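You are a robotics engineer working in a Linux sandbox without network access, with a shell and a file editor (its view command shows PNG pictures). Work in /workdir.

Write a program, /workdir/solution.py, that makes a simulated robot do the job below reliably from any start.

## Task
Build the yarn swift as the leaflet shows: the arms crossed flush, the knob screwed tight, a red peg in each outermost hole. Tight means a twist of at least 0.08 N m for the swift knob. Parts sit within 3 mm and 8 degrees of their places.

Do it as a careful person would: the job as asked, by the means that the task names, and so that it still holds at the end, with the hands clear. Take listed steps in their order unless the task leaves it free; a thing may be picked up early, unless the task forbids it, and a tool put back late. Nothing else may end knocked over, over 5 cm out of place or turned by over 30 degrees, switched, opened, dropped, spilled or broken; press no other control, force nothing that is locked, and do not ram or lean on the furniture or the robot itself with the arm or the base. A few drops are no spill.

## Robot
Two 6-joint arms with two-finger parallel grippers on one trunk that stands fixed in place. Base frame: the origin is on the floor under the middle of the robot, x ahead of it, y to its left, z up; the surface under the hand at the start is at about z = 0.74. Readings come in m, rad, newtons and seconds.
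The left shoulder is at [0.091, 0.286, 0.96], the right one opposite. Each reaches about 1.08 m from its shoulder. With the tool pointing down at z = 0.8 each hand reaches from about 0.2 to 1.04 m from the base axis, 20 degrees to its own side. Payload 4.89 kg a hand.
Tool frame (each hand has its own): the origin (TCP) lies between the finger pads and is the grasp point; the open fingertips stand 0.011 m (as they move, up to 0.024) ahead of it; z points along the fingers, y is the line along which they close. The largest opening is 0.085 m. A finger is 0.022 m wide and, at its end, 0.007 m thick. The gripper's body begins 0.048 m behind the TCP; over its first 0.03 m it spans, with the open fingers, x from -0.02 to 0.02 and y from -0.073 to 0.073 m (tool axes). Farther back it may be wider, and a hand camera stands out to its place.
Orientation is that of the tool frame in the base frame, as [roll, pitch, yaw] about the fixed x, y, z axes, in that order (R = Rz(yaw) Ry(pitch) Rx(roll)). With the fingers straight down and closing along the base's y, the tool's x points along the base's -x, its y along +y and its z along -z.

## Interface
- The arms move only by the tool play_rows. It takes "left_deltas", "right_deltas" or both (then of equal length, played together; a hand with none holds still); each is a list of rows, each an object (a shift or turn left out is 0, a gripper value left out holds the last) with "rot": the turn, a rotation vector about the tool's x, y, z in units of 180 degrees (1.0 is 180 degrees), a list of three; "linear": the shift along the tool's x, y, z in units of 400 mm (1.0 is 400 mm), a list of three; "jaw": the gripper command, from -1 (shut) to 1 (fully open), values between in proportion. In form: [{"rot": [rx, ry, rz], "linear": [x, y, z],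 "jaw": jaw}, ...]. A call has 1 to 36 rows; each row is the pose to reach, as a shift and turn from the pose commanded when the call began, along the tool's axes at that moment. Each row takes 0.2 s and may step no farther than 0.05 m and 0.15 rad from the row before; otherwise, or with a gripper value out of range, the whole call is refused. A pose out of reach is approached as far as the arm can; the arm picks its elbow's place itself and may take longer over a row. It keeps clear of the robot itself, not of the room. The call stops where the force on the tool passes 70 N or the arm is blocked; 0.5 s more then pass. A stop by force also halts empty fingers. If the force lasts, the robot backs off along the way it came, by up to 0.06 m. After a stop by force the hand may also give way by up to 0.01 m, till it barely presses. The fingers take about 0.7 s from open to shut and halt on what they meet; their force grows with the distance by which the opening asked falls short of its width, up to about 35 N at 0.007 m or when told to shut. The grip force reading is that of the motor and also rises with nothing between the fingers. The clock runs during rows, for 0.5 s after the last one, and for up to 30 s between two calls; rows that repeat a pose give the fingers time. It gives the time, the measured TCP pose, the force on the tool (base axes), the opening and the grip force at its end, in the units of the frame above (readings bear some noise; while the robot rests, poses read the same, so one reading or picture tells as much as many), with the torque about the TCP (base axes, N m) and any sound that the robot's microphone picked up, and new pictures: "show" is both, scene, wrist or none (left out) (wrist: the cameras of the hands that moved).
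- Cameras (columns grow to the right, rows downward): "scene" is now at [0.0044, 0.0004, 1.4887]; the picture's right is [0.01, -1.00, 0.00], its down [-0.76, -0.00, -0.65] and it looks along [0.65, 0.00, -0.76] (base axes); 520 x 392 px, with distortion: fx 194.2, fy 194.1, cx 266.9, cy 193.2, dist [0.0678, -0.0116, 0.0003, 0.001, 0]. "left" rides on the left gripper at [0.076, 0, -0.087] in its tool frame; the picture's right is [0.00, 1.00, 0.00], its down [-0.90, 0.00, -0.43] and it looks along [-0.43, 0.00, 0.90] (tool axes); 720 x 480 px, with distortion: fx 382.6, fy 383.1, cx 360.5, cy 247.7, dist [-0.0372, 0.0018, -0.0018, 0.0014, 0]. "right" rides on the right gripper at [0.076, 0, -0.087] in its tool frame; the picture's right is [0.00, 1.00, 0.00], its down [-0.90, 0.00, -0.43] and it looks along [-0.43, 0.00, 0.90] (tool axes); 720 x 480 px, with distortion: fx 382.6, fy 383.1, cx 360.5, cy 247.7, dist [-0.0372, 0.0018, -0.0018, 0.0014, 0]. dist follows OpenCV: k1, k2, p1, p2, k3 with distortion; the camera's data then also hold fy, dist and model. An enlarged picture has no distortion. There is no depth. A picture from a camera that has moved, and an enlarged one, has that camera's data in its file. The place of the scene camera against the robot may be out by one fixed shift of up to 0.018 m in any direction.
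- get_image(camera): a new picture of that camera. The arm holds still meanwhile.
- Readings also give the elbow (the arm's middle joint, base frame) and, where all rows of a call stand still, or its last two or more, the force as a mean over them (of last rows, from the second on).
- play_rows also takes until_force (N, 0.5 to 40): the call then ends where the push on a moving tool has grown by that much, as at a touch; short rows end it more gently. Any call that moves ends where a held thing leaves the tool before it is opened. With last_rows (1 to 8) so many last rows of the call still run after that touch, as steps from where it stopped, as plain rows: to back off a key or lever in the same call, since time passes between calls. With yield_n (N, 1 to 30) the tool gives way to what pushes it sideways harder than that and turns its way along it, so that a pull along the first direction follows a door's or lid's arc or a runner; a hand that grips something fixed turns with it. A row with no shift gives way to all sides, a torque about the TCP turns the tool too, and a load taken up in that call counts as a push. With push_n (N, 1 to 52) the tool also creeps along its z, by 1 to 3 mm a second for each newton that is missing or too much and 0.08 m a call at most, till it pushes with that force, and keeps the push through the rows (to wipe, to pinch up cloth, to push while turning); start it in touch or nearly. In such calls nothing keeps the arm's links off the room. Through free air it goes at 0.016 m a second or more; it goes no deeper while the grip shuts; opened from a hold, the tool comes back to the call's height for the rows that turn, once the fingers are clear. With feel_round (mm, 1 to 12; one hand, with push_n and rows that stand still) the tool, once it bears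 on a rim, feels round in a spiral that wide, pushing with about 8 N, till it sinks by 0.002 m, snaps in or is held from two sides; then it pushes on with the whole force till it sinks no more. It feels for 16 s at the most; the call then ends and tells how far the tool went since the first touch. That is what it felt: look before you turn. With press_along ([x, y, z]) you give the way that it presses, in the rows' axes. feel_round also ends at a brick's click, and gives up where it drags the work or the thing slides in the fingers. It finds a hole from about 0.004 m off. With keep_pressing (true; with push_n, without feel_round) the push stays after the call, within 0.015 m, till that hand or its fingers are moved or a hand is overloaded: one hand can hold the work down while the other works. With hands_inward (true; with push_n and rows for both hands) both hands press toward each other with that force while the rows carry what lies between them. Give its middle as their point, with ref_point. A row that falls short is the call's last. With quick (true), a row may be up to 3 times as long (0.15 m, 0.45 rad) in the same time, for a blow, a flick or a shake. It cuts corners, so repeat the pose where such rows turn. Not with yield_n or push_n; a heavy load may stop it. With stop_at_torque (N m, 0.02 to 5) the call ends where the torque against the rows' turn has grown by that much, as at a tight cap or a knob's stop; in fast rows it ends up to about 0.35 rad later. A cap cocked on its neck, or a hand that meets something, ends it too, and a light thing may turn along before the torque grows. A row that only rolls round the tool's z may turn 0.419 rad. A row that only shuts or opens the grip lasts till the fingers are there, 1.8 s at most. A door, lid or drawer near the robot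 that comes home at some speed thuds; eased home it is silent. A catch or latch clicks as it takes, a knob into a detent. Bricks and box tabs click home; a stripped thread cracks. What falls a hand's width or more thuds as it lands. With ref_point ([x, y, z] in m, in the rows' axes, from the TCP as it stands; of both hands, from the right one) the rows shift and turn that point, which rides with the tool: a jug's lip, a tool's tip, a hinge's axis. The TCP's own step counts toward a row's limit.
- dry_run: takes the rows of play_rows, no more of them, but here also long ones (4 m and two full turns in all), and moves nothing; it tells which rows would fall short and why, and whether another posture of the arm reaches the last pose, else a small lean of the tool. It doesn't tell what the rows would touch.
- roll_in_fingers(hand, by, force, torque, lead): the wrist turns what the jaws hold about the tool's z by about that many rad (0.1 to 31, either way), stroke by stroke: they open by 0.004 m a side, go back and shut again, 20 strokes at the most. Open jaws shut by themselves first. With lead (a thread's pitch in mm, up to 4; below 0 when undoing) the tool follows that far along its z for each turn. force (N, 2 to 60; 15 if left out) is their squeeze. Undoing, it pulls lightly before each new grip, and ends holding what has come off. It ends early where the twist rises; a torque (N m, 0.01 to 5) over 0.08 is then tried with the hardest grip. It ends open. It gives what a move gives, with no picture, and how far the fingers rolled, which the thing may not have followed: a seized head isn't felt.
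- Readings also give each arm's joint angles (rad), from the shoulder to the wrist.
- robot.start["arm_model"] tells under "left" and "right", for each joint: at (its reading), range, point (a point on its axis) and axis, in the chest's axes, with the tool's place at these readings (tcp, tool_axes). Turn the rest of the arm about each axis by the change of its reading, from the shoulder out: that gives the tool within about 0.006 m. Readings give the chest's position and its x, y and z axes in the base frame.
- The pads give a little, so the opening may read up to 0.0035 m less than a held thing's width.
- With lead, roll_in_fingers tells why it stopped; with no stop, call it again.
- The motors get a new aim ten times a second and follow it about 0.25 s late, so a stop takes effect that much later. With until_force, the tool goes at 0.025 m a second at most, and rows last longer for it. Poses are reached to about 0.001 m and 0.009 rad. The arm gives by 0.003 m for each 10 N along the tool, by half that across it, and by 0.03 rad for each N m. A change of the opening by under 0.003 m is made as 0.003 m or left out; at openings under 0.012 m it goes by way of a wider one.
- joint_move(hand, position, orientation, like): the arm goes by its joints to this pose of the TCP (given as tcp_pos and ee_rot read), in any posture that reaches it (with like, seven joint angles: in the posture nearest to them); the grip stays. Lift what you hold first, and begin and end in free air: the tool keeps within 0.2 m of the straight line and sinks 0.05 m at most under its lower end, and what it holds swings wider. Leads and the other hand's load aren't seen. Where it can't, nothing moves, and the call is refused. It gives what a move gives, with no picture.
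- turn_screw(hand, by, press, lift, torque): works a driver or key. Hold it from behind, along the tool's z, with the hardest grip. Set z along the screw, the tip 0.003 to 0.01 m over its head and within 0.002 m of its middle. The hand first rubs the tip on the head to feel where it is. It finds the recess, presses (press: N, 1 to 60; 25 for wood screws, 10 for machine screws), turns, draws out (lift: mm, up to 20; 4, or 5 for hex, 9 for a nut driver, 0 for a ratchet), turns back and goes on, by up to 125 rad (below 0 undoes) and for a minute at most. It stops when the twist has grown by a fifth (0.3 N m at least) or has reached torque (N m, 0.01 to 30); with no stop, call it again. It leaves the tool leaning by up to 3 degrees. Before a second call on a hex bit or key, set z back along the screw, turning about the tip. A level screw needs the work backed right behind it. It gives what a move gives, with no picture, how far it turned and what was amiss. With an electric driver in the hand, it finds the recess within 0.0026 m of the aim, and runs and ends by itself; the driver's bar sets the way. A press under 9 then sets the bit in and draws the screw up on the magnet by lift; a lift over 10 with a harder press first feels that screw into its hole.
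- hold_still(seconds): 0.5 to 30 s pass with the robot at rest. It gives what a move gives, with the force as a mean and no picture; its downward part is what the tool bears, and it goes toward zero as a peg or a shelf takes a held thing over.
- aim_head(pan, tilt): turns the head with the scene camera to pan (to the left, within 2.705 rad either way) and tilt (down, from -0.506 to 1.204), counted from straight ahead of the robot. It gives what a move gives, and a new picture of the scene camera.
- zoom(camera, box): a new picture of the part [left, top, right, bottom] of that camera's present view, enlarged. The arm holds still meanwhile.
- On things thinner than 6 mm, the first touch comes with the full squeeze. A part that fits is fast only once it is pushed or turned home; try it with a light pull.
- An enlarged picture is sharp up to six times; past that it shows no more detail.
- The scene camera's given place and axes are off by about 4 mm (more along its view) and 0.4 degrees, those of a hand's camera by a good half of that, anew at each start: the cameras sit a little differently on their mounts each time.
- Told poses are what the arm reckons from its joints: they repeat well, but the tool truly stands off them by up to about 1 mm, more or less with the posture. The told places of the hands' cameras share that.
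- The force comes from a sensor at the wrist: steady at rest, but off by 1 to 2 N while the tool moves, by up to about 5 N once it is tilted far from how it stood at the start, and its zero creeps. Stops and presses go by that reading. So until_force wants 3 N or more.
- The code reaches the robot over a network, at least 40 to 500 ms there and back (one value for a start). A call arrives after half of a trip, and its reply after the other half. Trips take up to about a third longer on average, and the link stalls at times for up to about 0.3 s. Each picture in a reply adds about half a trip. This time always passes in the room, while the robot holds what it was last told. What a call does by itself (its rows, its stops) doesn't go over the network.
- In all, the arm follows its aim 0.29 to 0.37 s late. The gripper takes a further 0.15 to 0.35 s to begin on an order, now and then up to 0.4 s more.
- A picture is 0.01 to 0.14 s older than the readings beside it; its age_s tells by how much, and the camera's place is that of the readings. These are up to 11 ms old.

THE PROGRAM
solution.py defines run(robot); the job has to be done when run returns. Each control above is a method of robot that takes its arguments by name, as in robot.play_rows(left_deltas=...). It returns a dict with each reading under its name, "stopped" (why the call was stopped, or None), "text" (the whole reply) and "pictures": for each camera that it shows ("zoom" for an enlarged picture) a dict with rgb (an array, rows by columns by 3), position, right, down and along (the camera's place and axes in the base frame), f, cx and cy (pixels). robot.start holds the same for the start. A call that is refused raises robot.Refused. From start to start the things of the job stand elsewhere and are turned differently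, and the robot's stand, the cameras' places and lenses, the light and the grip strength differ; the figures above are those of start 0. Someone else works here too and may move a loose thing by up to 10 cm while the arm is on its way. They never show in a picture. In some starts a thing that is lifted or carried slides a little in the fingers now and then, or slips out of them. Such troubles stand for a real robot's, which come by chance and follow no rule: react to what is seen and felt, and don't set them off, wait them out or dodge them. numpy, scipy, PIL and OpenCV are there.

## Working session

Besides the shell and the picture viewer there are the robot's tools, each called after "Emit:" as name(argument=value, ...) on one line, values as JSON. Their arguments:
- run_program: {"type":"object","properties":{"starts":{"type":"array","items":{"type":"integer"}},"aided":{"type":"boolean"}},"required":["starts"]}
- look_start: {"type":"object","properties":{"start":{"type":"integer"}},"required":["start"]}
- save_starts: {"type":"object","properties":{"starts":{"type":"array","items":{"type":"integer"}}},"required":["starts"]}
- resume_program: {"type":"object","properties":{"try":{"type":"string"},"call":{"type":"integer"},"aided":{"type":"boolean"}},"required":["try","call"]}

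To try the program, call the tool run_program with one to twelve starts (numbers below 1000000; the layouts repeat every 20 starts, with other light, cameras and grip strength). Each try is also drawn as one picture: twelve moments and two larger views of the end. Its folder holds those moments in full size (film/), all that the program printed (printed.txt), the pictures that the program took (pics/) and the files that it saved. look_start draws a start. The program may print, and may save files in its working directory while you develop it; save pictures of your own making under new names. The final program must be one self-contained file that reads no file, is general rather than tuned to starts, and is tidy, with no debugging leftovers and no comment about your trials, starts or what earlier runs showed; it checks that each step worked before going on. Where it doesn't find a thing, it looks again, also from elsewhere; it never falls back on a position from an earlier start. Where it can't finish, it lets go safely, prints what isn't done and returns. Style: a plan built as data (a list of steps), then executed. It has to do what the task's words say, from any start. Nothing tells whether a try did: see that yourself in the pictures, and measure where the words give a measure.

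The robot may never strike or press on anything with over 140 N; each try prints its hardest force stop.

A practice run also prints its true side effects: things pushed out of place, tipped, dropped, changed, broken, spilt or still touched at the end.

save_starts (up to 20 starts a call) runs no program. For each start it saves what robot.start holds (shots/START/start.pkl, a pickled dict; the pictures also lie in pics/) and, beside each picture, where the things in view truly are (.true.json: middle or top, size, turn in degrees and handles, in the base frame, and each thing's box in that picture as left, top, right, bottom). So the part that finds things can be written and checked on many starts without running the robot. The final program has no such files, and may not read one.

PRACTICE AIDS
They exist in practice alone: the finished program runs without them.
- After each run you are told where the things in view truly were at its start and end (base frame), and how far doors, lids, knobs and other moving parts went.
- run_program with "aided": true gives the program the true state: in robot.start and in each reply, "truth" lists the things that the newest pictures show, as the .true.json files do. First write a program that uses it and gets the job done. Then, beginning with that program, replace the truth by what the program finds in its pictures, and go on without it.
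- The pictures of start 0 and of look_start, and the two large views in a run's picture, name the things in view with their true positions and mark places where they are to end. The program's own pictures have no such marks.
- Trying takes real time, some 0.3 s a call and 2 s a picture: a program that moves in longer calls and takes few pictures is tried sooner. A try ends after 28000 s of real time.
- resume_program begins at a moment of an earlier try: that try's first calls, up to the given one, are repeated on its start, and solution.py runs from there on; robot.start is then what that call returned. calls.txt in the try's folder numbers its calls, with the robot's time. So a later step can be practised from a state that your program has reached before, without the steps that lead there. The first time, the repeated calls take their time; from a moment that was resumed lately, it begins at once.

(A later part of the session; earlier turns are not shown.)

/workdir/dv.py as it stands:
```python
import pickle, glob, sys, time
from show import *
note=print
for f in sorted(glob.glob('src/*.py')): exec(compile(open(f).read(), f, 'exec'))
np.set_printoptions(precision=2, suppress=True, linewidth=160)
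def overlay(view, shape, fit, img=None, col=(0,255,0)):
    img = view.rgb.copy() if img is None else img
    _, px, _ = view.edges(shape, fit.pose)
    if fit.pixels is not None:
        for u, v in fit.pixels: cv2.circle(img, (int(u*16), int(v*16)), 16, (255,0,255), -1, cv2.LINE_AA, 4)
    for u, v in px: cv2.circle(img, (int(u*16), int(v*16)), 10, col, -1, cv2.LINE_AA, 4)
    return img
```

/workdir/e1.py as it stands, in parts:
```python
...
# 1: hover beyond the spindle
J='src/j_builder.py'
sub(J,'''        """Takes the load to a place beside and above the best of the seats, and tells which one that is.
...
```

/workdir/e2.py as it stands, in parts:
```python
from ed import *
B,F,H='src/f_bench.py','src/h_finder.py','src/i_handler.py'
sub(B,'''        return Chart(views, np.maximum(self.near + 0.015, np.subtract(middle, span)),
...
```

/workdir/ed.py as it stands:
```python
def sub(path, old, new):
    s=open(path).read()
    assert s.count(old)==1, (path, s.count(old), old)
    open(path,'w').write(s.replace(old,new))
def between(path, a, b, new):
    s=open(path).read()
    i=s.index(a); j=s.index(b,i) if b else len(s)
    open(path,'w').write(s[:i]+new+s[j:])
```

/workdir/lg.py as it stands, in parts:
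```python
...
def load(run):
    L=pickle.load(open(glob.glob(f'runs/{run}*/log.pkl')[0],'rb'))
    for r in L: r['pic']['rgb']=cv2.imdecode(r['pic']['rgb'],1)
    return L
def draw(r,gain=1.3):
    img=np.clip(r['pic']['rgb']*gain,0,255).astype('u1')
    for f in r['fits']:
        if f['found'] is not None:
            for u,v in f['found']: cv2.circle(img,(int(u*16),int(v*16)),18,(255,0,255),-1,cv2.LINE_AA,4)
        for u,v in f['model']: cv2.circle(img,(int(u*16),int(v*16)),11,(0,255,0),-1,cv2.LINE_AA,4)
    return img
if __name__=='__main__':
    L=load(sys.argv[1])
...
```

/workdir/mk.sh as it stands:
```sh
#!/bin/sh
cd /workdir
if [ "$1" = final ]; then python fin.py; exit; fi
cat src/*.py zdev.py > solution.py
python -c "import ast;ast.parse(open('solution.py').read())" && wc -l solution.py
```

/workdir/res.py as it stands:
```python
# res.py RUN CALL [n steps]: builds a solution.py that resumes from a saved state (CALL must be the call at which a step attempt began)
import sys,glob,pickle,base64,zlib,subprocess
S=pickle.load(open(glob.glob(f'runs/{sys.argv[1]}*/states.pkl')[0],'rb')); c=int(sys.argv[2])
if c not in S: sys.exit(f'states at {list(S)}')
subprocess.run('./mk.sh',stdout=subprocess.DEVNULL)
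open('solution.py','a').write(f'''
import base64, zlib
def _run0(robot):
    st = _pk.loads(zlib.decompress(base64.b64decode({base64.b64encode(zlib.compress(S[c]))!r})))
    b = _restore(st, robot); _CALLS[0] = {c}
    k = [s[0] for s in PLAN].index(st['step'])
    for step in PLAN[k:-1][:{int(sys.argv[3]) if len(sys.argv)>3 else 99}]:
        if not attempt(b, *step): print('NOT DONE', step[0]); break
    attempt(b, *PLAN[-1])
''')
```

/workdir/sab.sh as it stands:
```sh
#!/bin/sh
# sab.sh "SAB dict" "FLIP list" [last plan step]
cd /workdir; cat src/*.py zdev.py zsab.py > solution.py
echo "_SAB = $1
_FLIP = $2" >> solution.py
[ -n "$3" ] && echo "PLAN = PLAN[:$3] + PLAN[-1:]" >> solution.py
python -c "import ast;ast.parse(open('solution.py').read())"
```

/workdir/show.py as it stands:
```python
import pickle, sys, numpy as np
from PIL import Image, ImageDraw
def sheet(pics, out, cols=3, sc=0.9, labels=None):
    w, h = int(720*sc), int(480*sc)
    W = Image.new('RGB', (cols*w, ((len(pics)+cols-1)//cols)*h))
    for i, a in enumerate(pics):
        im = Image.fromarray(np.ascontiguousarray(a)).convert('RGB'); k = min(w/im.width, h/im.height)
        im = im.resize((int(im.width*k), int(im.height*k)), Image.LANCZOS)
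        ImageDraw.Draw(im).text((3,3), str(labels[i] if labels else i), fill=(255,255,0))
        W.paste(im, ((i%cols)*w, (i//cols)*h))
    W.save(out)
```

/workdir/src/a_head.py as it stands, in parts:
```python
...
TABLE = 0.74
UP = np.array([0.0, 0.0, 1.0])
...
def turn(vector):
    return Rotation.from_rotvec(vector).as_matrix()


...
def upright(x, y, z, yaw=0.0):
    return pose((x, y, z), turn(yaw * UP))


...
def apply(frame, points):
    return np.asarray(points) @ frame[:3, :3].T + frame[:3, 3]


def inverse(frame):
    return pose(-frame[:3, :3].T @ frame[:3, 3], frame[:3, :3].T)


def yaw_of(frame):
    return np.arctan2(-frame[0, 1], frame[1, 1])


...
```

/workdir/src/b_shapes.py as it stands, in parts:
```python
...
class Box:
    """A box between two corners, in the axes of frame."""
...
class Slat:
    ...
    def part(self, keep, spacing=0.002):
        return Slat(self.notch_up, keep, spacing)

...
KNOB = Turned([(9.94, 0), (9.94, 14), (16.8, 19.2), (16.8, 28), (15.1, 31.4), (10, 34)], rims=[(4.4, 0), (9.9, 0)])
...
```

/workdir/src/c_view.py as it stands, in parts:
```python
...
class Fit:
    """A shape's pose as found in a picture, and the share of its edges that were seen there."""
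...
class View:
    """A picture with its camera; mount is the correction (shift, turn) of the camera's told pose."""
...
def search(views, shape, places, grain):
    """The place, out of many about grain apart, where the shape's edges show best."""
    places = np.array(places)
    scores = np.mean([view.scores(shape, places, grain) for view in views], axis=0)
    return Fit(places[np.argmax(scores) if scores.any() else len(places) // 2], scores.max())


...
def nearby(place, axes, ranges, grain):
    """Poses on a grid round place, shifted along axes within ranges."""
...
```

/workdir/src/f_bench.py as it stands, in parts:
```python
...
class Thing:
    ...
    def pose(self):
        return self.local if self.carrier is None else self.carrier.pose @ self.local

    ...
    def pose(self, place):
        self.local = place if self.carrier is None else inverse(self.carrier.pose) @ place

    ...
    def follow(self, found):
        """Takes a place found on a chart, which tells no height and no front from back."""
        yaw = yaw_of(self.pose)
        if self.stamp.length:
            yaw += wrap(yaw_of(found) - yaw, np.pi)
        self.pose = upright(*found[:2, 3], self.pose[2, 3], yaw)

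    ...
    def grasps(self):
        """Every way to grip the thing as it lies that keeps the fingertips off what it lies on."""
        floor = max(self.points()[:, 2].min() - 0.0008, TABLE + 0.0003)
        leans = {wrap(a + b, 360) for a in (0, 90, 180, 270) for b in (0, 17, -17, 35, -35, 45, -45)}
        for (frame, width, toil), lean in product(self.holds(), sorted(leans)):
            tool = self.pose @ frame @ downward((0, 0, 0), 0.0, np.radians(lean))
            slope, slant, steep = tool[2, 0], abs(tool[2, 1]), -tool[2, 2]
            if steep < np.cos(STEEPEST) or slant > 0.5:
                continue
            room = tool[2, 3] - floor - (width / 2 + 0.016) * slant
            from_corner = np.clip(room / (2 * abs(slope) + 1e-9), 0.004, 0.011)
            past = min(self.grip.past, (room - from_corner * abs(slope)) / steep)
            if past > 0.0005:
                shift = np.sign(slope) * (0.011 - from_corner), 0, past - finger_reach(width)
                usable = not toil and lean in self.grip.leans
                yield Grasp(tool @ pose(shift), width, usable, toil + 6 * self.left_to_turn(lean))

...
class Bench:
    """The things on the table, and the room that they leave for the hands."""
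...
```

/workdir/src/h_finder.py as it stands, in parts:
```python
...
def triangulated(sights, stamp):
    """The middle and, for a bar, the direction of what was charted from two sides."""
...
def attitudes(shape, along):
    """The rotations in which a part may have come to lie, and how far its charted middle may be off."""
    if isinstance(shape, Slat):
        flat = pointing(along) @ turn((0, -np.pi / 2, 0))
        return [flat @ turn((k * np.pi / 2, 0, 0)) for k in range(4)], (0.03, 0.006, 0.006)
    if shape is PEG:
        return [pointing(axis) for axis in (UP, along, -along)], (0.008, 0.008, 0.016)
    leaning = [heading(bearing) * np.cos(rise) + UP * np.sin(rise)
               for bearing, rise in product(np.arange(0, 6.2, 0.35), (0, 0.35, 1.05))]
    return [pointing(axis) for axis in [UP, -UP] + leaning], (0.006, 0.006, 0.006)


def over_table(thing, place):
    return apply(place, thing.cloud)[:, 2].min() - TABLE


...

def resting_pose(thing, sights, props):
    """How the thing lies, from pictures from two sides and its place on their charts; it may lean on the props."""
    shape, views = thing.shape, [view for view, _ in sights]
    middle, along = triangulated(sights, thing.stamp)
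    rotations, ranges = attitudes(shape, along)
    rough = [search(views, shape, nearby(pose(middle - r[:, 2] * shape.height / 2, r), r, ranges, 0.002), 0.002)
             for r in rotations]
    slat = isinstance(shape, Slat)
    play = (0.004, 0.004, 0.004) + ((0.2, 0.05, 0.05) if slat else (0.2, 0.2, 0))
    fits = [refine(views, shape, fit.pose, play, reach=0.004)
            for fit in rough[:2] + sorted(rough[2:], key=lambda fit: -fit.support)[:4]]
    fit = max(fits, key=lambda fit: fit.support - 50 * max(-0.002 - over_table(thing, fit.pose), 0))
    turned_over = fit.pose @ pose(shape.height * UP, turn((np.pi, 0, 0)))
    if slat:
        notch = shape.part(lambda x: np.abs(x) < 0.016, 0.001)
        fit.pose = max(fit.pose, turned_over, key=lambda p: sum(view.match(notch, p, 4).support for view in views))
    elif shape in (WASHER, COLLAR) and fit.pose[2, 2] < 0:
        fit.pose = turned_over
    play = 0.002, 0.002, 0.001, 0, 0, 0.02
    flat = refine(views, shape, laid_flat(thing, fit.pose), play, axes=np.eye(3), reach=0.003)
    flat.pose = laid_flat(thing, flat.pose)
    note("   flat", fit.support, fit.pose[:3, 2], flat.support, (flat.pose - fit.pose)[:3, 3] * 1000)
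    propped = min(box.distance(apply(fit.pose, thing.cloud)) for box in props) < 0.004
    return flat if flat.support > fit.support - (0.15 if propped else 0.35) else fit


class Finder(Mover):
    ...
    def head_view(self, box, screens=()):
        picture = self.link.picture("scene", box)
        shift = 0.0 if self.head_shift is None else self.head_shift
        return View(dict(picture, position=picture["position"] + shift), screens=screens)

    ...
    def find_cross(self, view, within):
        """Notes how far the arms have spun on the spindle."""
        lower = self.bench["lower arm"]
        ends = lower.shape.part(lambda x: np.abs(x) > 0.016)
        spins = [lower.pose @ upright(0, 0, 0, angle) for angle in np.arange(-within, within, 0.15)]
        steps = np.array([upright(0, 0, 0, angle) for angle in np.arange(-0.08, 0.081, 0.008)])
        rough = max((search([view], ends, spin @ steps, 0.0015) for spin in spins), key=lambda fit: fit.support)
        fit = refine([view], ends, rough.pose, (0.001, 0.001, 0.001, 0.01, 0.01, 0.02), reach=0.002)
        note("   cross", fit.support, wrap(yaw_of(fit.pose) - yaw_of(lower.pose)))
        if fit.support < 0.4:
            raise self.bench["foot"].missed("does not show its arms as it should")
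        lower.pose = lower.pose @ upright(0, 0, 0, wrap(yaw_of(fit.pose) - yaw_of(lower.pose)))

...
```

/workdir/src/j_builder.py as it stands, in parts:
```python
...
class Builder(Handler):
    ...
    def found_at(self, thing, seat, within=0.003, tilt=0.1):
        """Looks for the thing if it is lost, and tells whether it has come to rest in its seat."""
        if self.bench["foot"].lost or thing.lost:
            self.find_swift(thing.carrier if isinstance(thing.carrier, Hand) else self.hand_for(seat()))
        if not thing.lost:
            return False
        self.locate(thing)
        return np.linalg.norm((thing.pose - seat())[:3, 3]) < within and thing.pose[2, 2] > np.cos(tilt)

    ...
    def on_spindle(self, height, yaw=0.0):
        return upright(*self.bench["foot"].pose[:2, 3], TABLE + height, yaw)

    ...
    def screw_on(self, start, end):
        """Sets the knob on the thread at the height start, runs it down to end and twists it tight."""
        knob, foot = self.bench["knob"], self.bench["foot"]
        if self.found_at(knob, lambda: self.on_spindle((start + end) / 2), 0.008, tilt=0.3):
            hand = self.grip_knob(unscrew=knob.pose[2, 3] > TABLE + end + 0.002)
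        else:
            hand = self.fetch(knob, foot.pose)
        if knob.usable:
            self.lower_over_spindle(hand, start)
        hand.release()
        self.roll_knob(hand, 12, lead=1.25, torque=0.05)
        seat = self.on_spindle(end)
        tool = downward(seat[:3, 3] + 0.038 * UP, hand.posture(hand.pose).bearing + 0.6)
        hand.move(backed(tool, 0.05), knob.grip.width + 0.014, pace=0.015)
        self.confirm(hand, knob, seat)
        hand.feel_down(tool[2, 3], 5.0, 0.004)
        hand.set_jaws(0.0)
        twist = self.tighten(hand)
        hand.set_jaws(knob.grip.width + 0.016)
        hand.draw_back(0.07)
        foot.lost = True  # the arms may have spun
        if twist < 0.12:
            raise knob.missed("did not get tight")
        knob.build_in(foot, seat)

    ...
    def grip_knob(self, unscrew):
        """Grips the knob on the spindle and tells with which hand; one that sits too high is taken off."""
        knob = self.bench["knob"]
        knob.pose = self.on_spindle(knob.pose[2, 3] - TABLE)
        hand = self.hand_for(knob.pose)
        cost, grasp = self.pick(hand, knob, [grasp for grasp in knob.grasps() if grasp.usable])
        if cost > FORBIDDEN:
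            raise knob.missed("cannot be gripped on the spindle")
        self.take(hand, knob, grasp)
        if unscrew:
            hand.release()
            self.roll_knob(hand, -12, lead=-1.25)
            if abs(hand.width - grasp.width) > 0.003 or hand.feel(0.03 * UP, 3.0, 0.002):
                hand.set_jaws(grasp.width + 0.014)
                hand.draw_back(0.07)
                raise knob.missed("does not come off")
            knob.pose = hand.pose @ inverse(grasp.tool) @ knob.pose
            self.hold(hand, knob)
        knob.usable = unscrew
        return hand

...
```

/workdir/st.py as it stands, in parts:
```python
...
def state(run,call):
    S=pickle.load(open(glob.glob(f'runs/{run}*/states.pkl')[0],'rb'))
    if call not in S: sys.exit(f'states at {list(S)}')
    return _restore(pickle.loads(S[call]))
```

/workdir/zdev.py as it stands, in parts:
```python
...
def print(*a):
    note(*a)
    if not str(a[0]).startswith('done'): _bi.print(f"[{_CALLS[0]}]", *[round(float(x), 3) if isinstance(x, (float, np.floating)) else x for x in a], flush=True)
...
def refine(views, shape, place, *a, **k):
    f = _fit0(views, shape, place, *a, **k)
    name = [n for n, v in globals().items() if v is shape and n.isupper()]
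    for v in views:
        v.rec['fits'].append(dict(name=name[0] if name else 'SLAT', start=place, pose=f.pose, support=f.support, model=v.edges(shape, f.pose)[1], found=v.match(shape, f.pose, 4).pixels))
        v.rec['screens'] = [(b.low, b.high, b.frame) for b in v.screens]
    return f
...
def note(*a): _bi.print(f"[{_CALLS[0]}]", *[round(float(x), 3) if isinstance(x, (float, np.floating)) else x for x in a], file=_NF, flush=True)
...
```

Emit:
run_program(starts=[145,149,152,154,157,158], aided=true)

```text
start 145: the program ran to its end; ended at 852 s after 331 calls; force stops 0; side effects: none; picture: runs/042_start145/film.png
truly, at the start (base frame, m): 
truly, at the end (base frame, m): swift foot middle [0.481, 0.02, 0.797], turned 11.0 degrees; swift arm middle [0.481, 0.021, 0.822], turned -50.0 degrees; swift arm middle [0.481, 0.021, 0.822], turned -140.0 degrees; red swift peg middle [0.547, 0.354, 0.799], turned -71.0 degrees; red swift peg middle [0.563, 0.306, 0.799], turned -71.0 degrees; red swift peg middle [0.579, 0.259, 0.799], turned -71.0 degrees; red swift peg middle [0.595, 0.212, 0.799], turned -71.0 degrees; brass collar middle [0.481, 0.02, 0.836], turned 4.0 degrees; swift knob middle [0.481, 0.02, 0.86], turned -163.0 degrees
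[44]    SABOTAGE foot 0.42 0.01 -0.05 [0.476 0.024 0.814]
[48]    STOP play_rows stopped in row 2 (left hand): the held thing left the tool; the commanded pose is now the measured one
[49] stand the foot where the arms have room: the foot slipped out of the fingers
[93]    SABOTAGE lower arm 0.9 -0.06 0.09 [0.493 0.044 0.917]
[96] put on the arm with its notch up: the lower arm slipped out of the fingers
[105]    located lower arm 0.819 [0.565 0.101 0.74 ] [-0. -0.  1.]
[144]    SABOTAGE upper arm 0.71 0.07 0.05 [ 0.449 -0.013  0.915]
[147] cross it with the arm with its notch down: the upper arm slipped out of the fingers
[157]    located upper arm 0.955 [ 0.44  -0.045  0.822] [ 0.605 -0.795 -0.032]
[177]    located upper arm 0.833 [ 0.356 -0.322  0.74 ] [-0.  0.  1.]
[199] cross it with the arm with its notch down: the upper arm did not slide home
[256]    SABOTAGE cock
[261] screw the knob tight: the knob does not sit in its place
[273]    located knob 0.477 [0.496 0.015 0.861] [-0.755  0.269  0.599]
[288]    located knob 0.553 [0.479 0.021 0.849] [ 0. -0.  1.]
[296]    STOP roll_in_fingers it has come off its thread and is still held
[331] t 852.2 cpu 56.627

start 149: the program ran to its end; ended at 996 s after 347 calls; force stops 0; side effects: none; picture: runs/042_start149/film.png
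truly, at the start (base frame, m): 
truly, at the end (base frame, m): swift foot middle [0.534, 0.028, 0.797], turned -18.0 degrees; swift arm middle [0.535, 0.027, 0.822], turned -4.0 degrees; swift arm middle [0.535, 0.028, 0.822], turned -94.0 degrees; red swift peg middle [0.626, 0.299, 0.799], turned -94.0 degrees; red swift peg middle [0.622, 0.249, 0.799], turned -94.0 degrees; red swift peg middle [0.618, 0.199, 0.799], turned -94.0 degrees; red swift peg middle [0.614, 0.149, 0.799], turned -94.0 degrees; brass collar middle [0.535, 0.027, 0.836], turned 39.0 degrees; swift knob middle [0.534, 0.028, 0.86], turned 99.0 degrees
[44]    SABOTAGE foot 0.35 -0.06 -0.02 [0.534 0.025 0.815]
[48] stand the foot where the arms have room: the foot slipped out of the fingers
[90]    SABOTAGE lower arm 0.89 -0.08 -0.09 [0.532 0.057 0.913]
[93] put on the arm with its notch up: the lower arm slipped out of the fingers
[101]    located lower arm 0.843 [0.536 0.122 0.756] [-0. -0. -1.]
[138]    located lower arm 0.775 [ 0.358 -0.002  0.74 ] [0. 0. 1.]
[178]    SABOTAGE upper arm 0.84 -0.05 0.07 [ 0.497 -0.006  0.916]
[181] cross it with the arm with its notch down: the upper arm slipped out of the fingers
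[194]    located upper arm 0.874 [ 0.398 -0.083  0.74 ] [0. 0. 1.]
[230] put on the collar: the collar is not between the fingers
[273]    SABOTAGE cock
[278] screw the knob tight: the knob does not sit in its place
[287]    located knob 0.454 [0.547 0.013 0.86 ] [-0.418  0.675  0.608]
[302]    located knob 0.653 [0.538 0.027 0.849] [ 0. -0.  1.]
[310]    STOP roll_in_fingers it has come off its thread and is still held
[347] t 995.5 cpu 60.02

start 152: the program ran to its end; ended at 671 s after 252 calls; force stops 0; side effects: none; picture: runs/042_start152/film.png
truly, at the start (base frame, m): 
truly, at the end (base frame, m): swift foot middle [0.602, 0.003, 0.797], turned 87.0 degrees; swift arm middle [0.603, 0.003, 0.822], turned -126.0 degrees; swift arm middle [0.603, 0.004, 0.822], turned 144.0 degrees; red swift peg middle [0.789, 0.309, 0.799], turned -86.0 degrees; red swift peg middle [0.793, 0.259, 0.799], turned -86.0 degrees; red swift peg middle [0.797, 0.209, 0.799], turned -86.0 degrees; red swift peg middle [0.8, 0.159, 0.799], turned -86.0 degrees; brass collar middle [0.603, 0.003, 0.836], turned 17.0 degrees; swift knob middle [0.602, 0.003, 0.86], turned -13.0 degrees
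[70]    SABOTAGE lower arm 0.87 -0.06 0.0 [0.573 0.047 0.911]
[73] put on the arm with its notch up: the lower arm slipped out of the fingers
[81]    located lower arm 0.782 [0.563 0.054 0.762] [-0.  0.  1.]
[116]    SABOTAGE upper arm 0.97 -0.04 -0.01 [0.621 0.027 0.91 ]
[119] cross it with the arm with its notch down: the upper arm slipped out of the fingers
[129]    located upper arm 0.925 [0.62  0.031 0.821] [0. 0. 1.]
[191]    SABOTAGE cock
[196] screw the knob tight: the knob does not sit in its place
[207]    located knob 0.797 [0.604 0.003 0.85 ] [-0. -0.  1.]
[215]    STOP roll_in_fingers it has come off its thread and is still held
[252] t 671.3 cpu 41.828

start 154: the program ran to its end; ended at 1092 s after 401 calls; force stops 0; side effects: none; picture: runs/042_start154/film.png
truly, at the start (base frame, m): 
truly, at the end (base frame, m): swift foot middle [0.624, 0.058, 0.797], turned -87.0 degrees; white glide washer middle [0.624, 0.059, 0.813], turned -70.0 degrees; swift arm middle [0.624, 0.058, 0.824], turned -144.0 degrees; swift arm middle [0.647, -0.033, 0.81], turned -46.0 degrees; red swift peg middle [0.77, 0.344, 0.799], turned -111.0 degrees; red swift peg middle [0.752, 0.297, 0.799], turned -111.0 degrees; red swift peg middle [0.734, 0.25, 0.799], turned -111.0 degrees; red swift peg middle [0.716, 0.203, 0.799], turned -111.0 degrees; brass collar middle [0.633, -0.038, 0.746], turned 1.0 degrees; swift knob middle [0.698, -0.336, 0.757], turned -26.0 degrees
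[44]    SABOTAGE foot 0.43 -0.06 0.01 [0.625 0.057 0.845]
[47] stand the foot where the arms have room: the foot slipped out of the fingers
[86]    SABOTAGE lower arm 0.81 -0.03 -0.06 [0.595 0.087 0.91 ]
[89] put on the arm with its notch up: the lower arm slipped out of the fingers
[97]    located lower arm 0.933 [0.595 0.09  0.797] [-0.217 -0.207  0.954]
[134]    SABOTAGE upper arm 0.72 0.06 -0.06 [0.634 0.    0.911]
[137] cross it with the arm with its notch down: the upper arm slipped out of the fingers
[149]    located upper arm 0.397 [ 0.645 -0.032  0.809] [ 0.086 -0.398  0.913]
[163]    located upper arm 0.18 [1.073 0.205 0.756] [-0. -0. -1.]
[181]    located upper arm 0.5 [ 0.665 -0.032  0.819] [-0.692 -0.717  0.083]
[184] cross it with the arm with its notch down: the upper arm has moved
[196]    located upper arm 0.218 [ 0.66  -0.032  0.81 ] [-0.677 -0.732  0.074]
[210]    located upper arm 0.165 [1.068 0.207 0.765] [-0.057 -0.193 -0.98 ]
[256] cross it with the arm with its notch down: the upper arm is nowhere to be seen
[267]    located upper arm 0.244 [ 0.648 -0.033  0.811] [ 0.195 -0.324  0.926]
[282]    located upper arm 0.047 [1.048 0.2   0.779] [0.211 0.056 0.976]
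[329] cross it with the arm with its notch down: the upper arm is nowhere to be seen
[340]    located upper arm 0.219 [ 0.65  -0.035  0.81 ] [ 0.18  -0.332  0.926]
[354]    located upper arm 0.258 [1.058 0.204 0.748] [0.176 0.33  0.927]
[400] cross it with the arm with its notch down: the upper arm is nowhere to be seen
[401] not done: cross it with the arm with its notch down; put on the collar; screw the knob tight
[401] t 1091.8 cpu 207.491

start 157: the program ran to its end; ended at 351 s after 168 calls; force stops 0; side effects: none; picture: runs/042_start157/film.png
truly, at the start (base frame, m): 
truly, at the end (base frame, m): swift foot middle [0.643, 0.038, 0.797], turned 125.0 degrees; white glide washer middle [0.642, 0.039, 0.813], turned -76.0 degrees; swift arm middle [0.642, 0.037, 0.825], turned 20.0 degrees; swift arm middle [0.597, -0.051, 0.808], turned -59.0 degrees; red swift peg middle [0.623, 0.359, 0.799], turned -72.0 degrees; red swift peg middle [0.638, 0.312, 0.799], turned -72.0 degrees; red swift peg middle [0.653, 0.264, 0.799], turned -72.0 degrees; red swift peg middle [0.668, 0.216, 0.799], turned -72.0 degrees; brass collar middle [0.508, -0.135, 0.746], turned 62.0 degrees; swift knob middle [0.785, -0.235, 0.757], turned -138.0 degrees
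[44]    SABOTAGE foot 0.9 -0.02 -0.05 [0.64  0.04  0.816]
[46]    STOP play_rows stopped in row 3 (left hand): the held thing left the tool; the commanded pose is now the measured one
[47] stand the foot where the arms have room: the foot slipped out of the fingers
[86]    SABOTAGE lower arm 0.85 -0.05 -0.09 [0.616 0.078 0.911]
[89] put on the arm with its notch up: the lower arm slipped out of the fingers
[97]    located lower arm 0.912 [0.606 0.178 0.754] [-0.038 -0.999 -0.   ]
[118]    located lower arm 0.773 [0.435 0.166 0.74 ] [-0. -0.  1.]
[155]    SABOTAGE upper arm 0.88 0.02 -0.03 [ 0.612 -0.002  0.909]
[158] cross it with the arm with its notch down: the upper arm slipped out of the fingers
[161] cross it with the arm with its notch down: the foot does not show its arms as it should
[163] cross it with the arm with its notch down: the foot does not show its arms as it should
[165] cross it with the arm with its notch down: the foot does not show its arms as it should
[167] cross it with the arm with its notch down: the foot does not show its arms as it should
[168] not done: cross it with the arm with its notch down; put on the collar; screw the knob tight
[168] t 351.3 cpu 40.405

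start 158: the program ran to its end; ended at 1004 s after 360 calls; force stops 0; side effects: none; picture: runs/042_start158/film.png
truly, at the start (base frame, m): 
truly, at the end (base frame, m): swift foot middle [0.594, 0.008, 0.797], turned -30.0 degrees; swift arm middle [0.595, 0.008, 0.822], turned -39.0 degrees; swift arm middle [0.595, 0.008, 0.822], turned 51.0 degrees; red swift peg middle [0.587, 0.358, 0.799], turned -62.0 degrees; red swift peg middle [0.611, 0.313, 0.799], turned -62.0 degrees; red swift peg middle [0.634, 0.269, 0.799], turned -62.0 degrees; red swift peg middle [0.657, 0.225, 0.799], turned -62.0 degrees; brass collar middle [0.595, 0.008, 0.836], turned 134.0 degrees; swift knob middle [0.594, 0.008, 0.86], turned -175.0 degrees
[69]    SABOTAGE lower arm 0.76 -0.06 0.03 [0.559 0.058 0.912]
[72] put on the arm with its notch up: the lower arm slipped out of the fingers
[80]    located lower arm 0.356 [0.584 0.046 0.776] [0.525 0.851 0.   ]
[93]    located lower arm 0.271 [0.594 0.055 0.775] [-0.515 -0.857 -0.   ]
[111]    located lower arm 0.378 [0.59  0.053 0.777] [-0. -0. -1.]
[123]    located lower arm 0.631 [0.594 0.054 0.775] [-0.509 -0.833 -0.215]
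[148]    located lower arm 0.851 [0.38  0.128 0.756] [ 0.  0. -1.]
[184]    located lower arm 0.807 [0.399 0.17  0.74 ] [-0.  0.  1.]
[219]    SABOTAGE upper arm 0.97 0.01 -0.1 [0.569 0.025 0.91 ]
[222] cross it with the arm with its notch down: the upper arm slipped out of the fingers
[231]    located upper arm 0.811 [0.569 0.025 0.82 ] [-0.  0.  1.]
[306]    SABOTAGE cock
[311] screw the knob tight: the knob does not sit in its place
[320]    located knob 0.672 [0.594 0.009 0.85 ] [0. 0. 1.]
[327]    STOP roll_in_fingers it has come off its thread and is still held
[360] t 1004.2 cpu 87.648
```

```bash
cd /workdir && awk -F'[][]' '$2>=137 && $2<=150' runs/042_start154/notes.txt | cut -c1-140; awk -F'[][]' '$2>=158 && $2<=163' runs/042_start157/notes.txt | cut -c1-140; python - <<'EOF'
from lg import *
A=load('042_start154'); B=load('042_start157')
S=[r for r in A if 138<=r['call']<=149 and (r['fits'] or r['call'] in (143,))]
print([(r['call'],len(r['fits'])) for r in A if 138<=r['call']<=149])
for r in S: r['fits']=sorted(r['fits'],key=lambda f:-f['support'])[:1]
T=[r for r in B if r['call']==161]
for r in T: r['fits']=r['fits'][-1:]
S=S[:5]+T
sheet([draw(r) for r in S],'pics/a.png',cols=3,sc=.65,labels=[f"{r['call']} "+' '.join(f"{f['name']}{f['support']:.2f}" for f in r['fits']) for r in S])
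EOF
```

```text
[137] cross it with the arm with its notch down: the upper arm slipped out of the fingers
[142]    disc 0.688 1
[142]    cross 0.562 -0.061
[145]    sight 0.571 [ 0.686 -0.042] 0.067
[148]    sight 0.651 [ 0.665 -0.084] 0.047
[149]    flat 0.43 [ 0.085 -0.398  0.913] 0.397 [-1.684  0.877  4.108]
[149]    located upper arm 0.397 [ 0.645 -0.032  0.809] [ 0.086 -0.398  0.913]
[158] cross it with the arm with its notch down: the upper arm slipped out of the fingers
[161]    disc 0.859 1
[161]    cross 0.276 -0.1
[161] cross it with the arm with its notch down: the foot does not show its arms as it should
[163]    disc 0.848 1
[163]    cross 0.289 -0.103
[163] cross it with the arm with its notch down: the foot does not show its arms as it should
[(140, 0), (142, 5), (145, 0), (146, 5), (148, 0), (149, 5)]
```

View /workdir/pics/a.png

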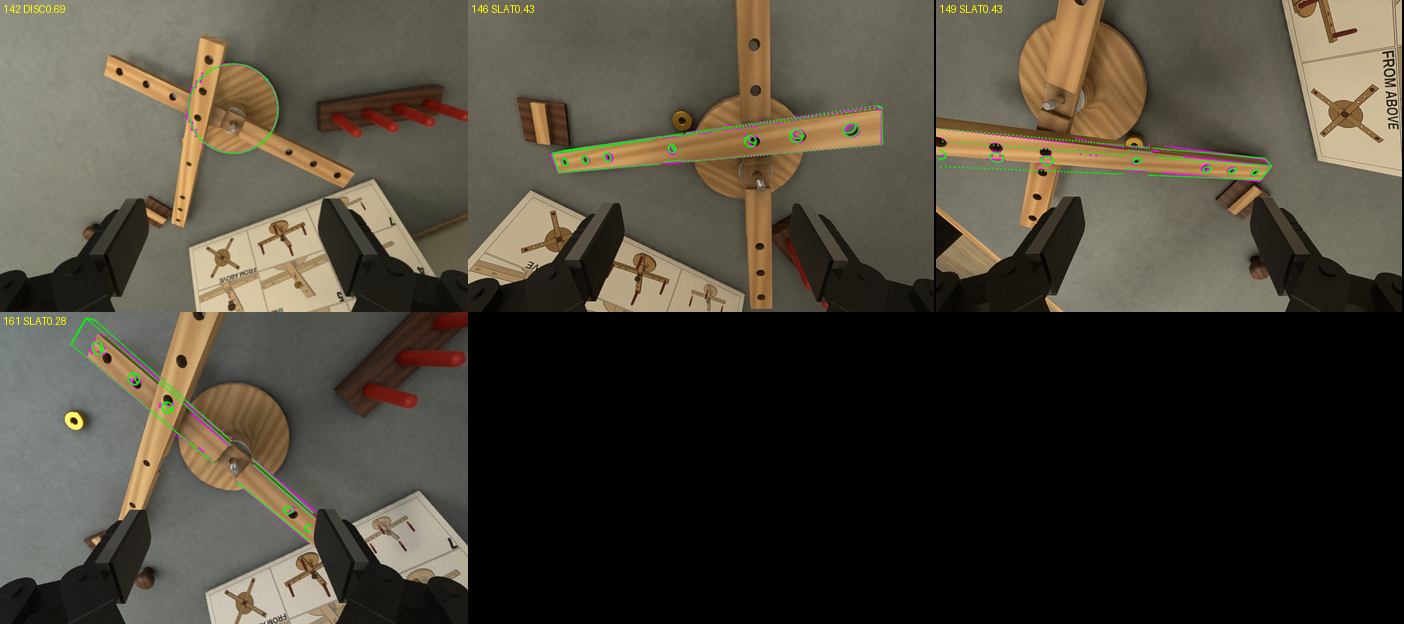

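```bash
cd /workdir && cat dv.py | head -20; cat > t30.py <<'EOF'
from lg import *
import time
def views_of(run):
    L=load(run); out=[]; prev=None
    notes=[l for l in open(glob.glob(f'runs/{run}*/notes.txt')[0]) if ' located ' in l]
    by={r['call']:i for i,r in enumerate(L)}
    for l in notes:
        c=int(l[1:l.index(']')]); name=' '.join(l.split('located ')[1].split()[:2]); name=name if name.endswith(('arm','peg')) else name.split()[0]
        i=max(k for k,r in enumerate(L) if r['call']<=c and r['fits'])
        b=L[i]; a=[r for r in L[:i] if r['fits'] and np.allclose(r['fits'][-1]['pose'],b['fits'][-1]['pose'])]
        if not a: continue
        vs=[]
        for r in (a[-1],b):
            side=min(r['hands'],key=lambda s:np.linalg.norm(r['hands'][s][0][:3,3]-r['pic']['position']))
            vs.append(View(r['pic'],r['hands'][side][2],[Box(*s) for s in r['screens']]))
        out.append((c,name,vs,b['fits'],b['truth']))
    return out
def polish(views, thing, fit, play):
    shape=thing.shape; slat=isinstance(shape,Slat)
    middle=pose(shape.height/2*UP)
    for _ in range(3):
        if fit.support>0.7: break
        turns=product((0,-0.3,0.3,-0.6,0.6),(0,-0.06,0.06),(0,)) if slat else product((0,-0.25,0.25),(0,-0.25,0.25),(0,))
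        starts=[fit.pose@middle@pose(rotation=turn(t))@inverse(middle) for t in turns]
        rough=[search(views,shape,nearby(s,s[:3,:3],(0.012 if slat else 0.004,0.006,0.006),0.002),0.002) for s in starts]
        fits=[refine(views,shape,f.pose,play,reach=0.004) for f in sorted(rough,key=lambda f:-f.support)[:4]]
        best=max(fits,key=lambda f:f.support)
        if best.support<fit.support+0.02: break
        fit=best
    return fit
if __name__=='__main__':
  B=Bench()
  for run in sys.argv[1:]:
    for c,name,vs,fits,truth in views_of(run):
        th=B[name]; f=max(fits[:-1],key=lambda f:f['support']); f=Fit(f['pose'],f['support'])
        if f.support>0.7: continue
        play=(0.004,0.004,0.004)+((0.2,0.05,0.05) if 'arm' in name else (0.2,0.2,0))
        t=time.time(); g=polish(vs,th,f,play)
        print(run,c,name,round(f.support,2),'->',round(g.support,2),apply(g.pose,th.shape.height/2*UP),g.pose[:3,2],round(time.time()-t,1))
EOF
python t30.py 042_start154 042_start158 042_start145 042_start149
```

```text
import pickle, glob, sys, time
from show import *
note=print
for f in sorted(glob.glob('src/*.py')): exec(compile(open(f).read(), f, 'exec'))
np.set_printoptions(precision=2, suppress=True, linewidth=160)
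def overlay(view, shape, fit, img=None, col=(0,255,0)):
    img = view.rgb.copy() if img is None else img
    _, px, _ = view.edges(shape, fit.pose)
    if fit.pixels is not None:
        for u, v in fit.pixels: cv2.circle(img, (int(u*16), int(v*16)), 16, (255,0,255), -1, cv2.LINE_AA, 4)
    for u, v in px: cv2.circle(img, (int(u*16), int(v*16)), 10, col, -1, cv2.LINE_AA, 4)
    return img
042_start154 149 upper arm 0.43 -> 0.85 [ 0.65 -0.03  0.81] [-0.1   0.34 -0.94] 1.2
042_start154 163 upper arm 0.37 -> 0.37 [1.08 0.21 0.74] [ 0.08  0.94 -0.33] 1.2
042_start154 181 upper arm 0.45 -> 0.45 [ 0.66 -0.04  0.8 ] [-0.68 -0.73  0.08] 1.4
042_start154 196 upper arm 0.62 -> 0.62 [ 0.67 -0.06  0.8 ] [ 0.1  -0.34  0.94] 1.3
042_start154 210 upper arm 0.36 -> 0.36 [1.07 0.21 0.75] [ 0.08  0.94 -0.32] 1.4
042_start154 267 upper arm 0.32 -> 0.9 [ 0.65 -0.03  0.81] [ 0.1  -0.34  0.94] 1.3
042_start154 282 upper arm 0.1 -> 0.16 [1.06 0.2  0.73] [0.2  0.33 0.92] 2.5
042_start154 340 upper arm 0.34 -> 0.89 [ 0.65 -0.03  0.81] [ 0.1  -0.34  0.94] 1.3
042_start154 354 upper arm 0.41 -> 0.41 [1.07 0.21 0.75] [ 0.08  0.94 -0.33] 1.4
042_start158 80 lower arm 0.35 -> 0.86 [0.59 0.05 0.78] [0.39 0.67 0.63] 1.4
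042_start158 93 lower arm 0.38 -> 0.87 [0.59 0.05 0.78] [0.39 0.67 0.63] 1.4
042_start158 111 lower arm 0.5 -> 0.83 [0.59 0.05 0.78] [-0.39 -0.67 -0.63] 1.4
042_start158 123 lower arm 0.51 -> 0.85 [0.59 0.05 0.78] [-0.39 -0.67 -0.63] 1.4
042_start158 320 knob 0.69 -> 0.72 [0.6  0.01 0.87] [-0.1   0.02  0.99] 0.6
042_start145 273 knob 0.44 -> 0.73 [0.48 0.02 0.87] [-0.22  0.54  0.81] 1.1
042_start145 288 knob 0.57 -> 0.57 [0.48 0.02 0.87] [ 0.01 -0.01  1.  ] 0.5
042_start149 287 knob 0.41 -> 0.62 [0.54 0.03 0.87] [-0.09  0.11  0.99] 1.6
042_start149 302 knob 0.67 -> 0.67 [0.54 0.03 0.87] [ 0.02 -0.01  1.  ] 0.5
```

```bash
cd /workdir && cat > e3.py <<'EOF'
from ed import *
B,F,H,J='src/f_bench.py','src/h_finder.py','src/i_handler.py','src/j_builder.py'
sub(F,"for k in range(4)], (0.03, 0.006, 0.006)","for k in range(4)], (0.044, 0.006, 0.006)")
between(F,"def resting_pose(","    turned_over = ",'''def best_fit(views, thing, middle, rotations, ranges):
    """The best fit of a thing whose middle is within ranges of that point, turned about like one of the rotations."""
    shape = thing.shape
    rough = [search(views, shape, nearby(pose(middle - r[:, 2] * shape.height / 2, r), r, ranges, 0.002), 0.002)
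             for r in rotations]
    play = (0.004, 0.004, 0.004) + ((0.2, 0.05, 0.05) if isinstance(shape, Slat) else (0.2, 0.2, 0))
    fits = [refine(views, shape, fit.pose, play, reach=0.004)
            for fit in rough[:2] + sorted(rough[2:], key=lambda fit: -fit.support)[:4]]
    for fit in fits:
        fit.support -= 50 * max(-0.002 - over_table(thing, fit.pose), 0)
    return max(fits, key=lambda fit: fit.support)


def resting_pose(thing, sights, props):
    """How the thing lies, from pictures from two sides and its place on their charts; it may lean on the props."""
    shape, views, slat = thing.shape, [view for view, _ in sights], isinstance(thing.shape, Slat)
    middle, along = triangulated(sights, thing.stamp)
    rotations, ranges = attitudes(shape, along)
    fit = best_fit(views, thing, middle, rotations, ranges)
    rocks = (np.arange(-4, 5) * 0.35, (0, -0.06, 0.06)) if slat else ((0, -0.2, 0.2),) * 2
    for _ in range(2):
        if fit.support < 0.75:
            rocked = [fit.pose[:3, :3] @ turn((roll, pitch, 0)) for roll, pitch in product(*rocks)]
            again = best_fit(views, thing, apply(fit.pose, shape.height / 2 * UP), rocked, ranges)
            fit = again if again.support > fit.support + 0.02 else fit
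''')
sub(B,"slant > 0.5:","slant > 0.72:")
between(F,"        lower = self.bench[\"lower arm\"]\n        ends = lower.shape","        note(\"   cross\"",'''        lower, fit = self.bench["lower arm"], Fit(None, -1.0)
        ends = lower.shape.part(lambda x: np.abs(x) > 0.016)
        steps = np.array([upright(0, 0, 0, angle) for angle in np.arange(-0.08, 0.081, 0.008)])
        for tilt in (0.0, 0.04, -0.04, 0.08, -0.08, 0.12, -0.12):  # a loose arm tips if something lies on it
            tipped = pose(0.019 * abs(tilt) * UP, turn((0, tilt, 0)))
            spins = [lower.pose @ upright(0, 0, 0, angle) @ steps @ tipped for angle in np.arange(-within, within, 0.15)]
            rough = max((search([view], ends, places, 0.0015) for places in spins), key=lambda fit: fit.support)
            fine = refine([view], ends, rough.pose, (0.001, 0.001, 0.001, 0.01, 0.01, 0.02), reach=0.002)
            fit = max(fit, fine, key=lambda fit: fit.support)
            if fit.support > 0.55:
                break
''')
sub(J,'''        return np.linalg.norm((thing.pose - seat())[:3, 3]) < within and thing.pose[2, 2] > np.cos(tilt)''',
'''        off = np.linalg.norm(thing.middle - apply(seat(), thing.shape.height / 2 * UP))
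        return off < within and thing.pose[2, 2] > np.cos(tilt)''')
sub(J,'''self.on_spindle((start + end) / 2), 0.008, tilt=0.3):
            hand = self.grip_knob(unscrew=knob.pose[2, 3] > TABLE + end + 0.002)''',
'''self.on_spindle((start + end) / 2), 0.012, tilt=1.2):
            knob.pose = self.on_spindle(knob.middle[2] - KNOB.height / 2 - TABLE)
            hand = self.grip_knob(unscrew=knob.pose[2, 3] > TABLE + end + 0.002)''')
sub(J,'''        knob.pose = self.on_spindle(knob.pose[2, 3] - TABLE)
''','')
EOF
python e3.py && ./mk.sh && cat > t31.py <<'EOF'
from st import *
j=state('042_start157',158); L=load('042_start157'); r=[r for r in L if r['call']==161][0]
side=min(r['hands'],key=lambda s:np.linalg.norm(r['hands'][s][0][:3,3]-r['pic']['position']))
v=View(r['pic'],r['hands'][side][2],[Box(*s) for s in r['screens']])
j.bench['foot'].follow(max([f for f in r['fits'] if f['name']=='DISC'],key=lambda f:f['support'])['pose'])
t=time.time(); j.find_cross(v,np.pi/2); print(np.degrees(yaw_of(j.bench['lower arm'].pose)),time.time()-t)
EOF
python t31.py; python res.py 042_start157 158 1
```

```text
2099 solution.py
   cross 0.5329949238578681 -0.05166514591406379
19.539805191196574 1.1004319190979004
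```

Emit:
resume_program(try="042_start157", call=158, aided=true)

```text
start 157: the program ran to its end; ended at 410 s after 36 calls; force stops 0; side effects: none; picture: runs/043_start157/film.png
truly, at the start (base frame, m): 
truly, at the end (base frame, m): swift foot middle [0.643, 0.038, 0.797], turned 125.0 degrees; white glide washer middle [0.643, 0.039, 0.812], turned -76.0 degrees; swift arm middle [0.643, 0.038, 0.822], turned 20.0 degrees; swift arm middle [0.643, 0.037, 0.822], turned -70.0 degrees; red swift peg middle [0.623, 0.359, 0.799], turned -72.0 degrees; red swift peg middle [0.638, 0.312, 0.799], turned -72.0 degrees; red swift peg middle [0.653, 0.264, 0.799], turned -72.0 degrees; red swift peg middle [0.668, 0.216, 0.799], turned -72.0 degrees; brass collar middle [0.508, -0.135, 0.746], turned 62.0 degrees; swift knob middle [0.785, -0.235, 0.757], turned -138.0 degrees
[168]    located upper arm 0.984 [ 0.597 -0.047  0.8  ] [-0.051 -0.375  0.926]
[194] t 409.7 cpu 9.49
```

```bash
cd /workdir && ./sab.sh "{'lower arm':((0.4,1.0),(0,0.15),(-0.15,0.15)),'upper arm':((0.5,0.95),(0,0.15),(-0.15,0.15))}" "['short']" 9 && echo "ATTEMPTS = 5" >> solution.py
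```

```text
(no output)
```

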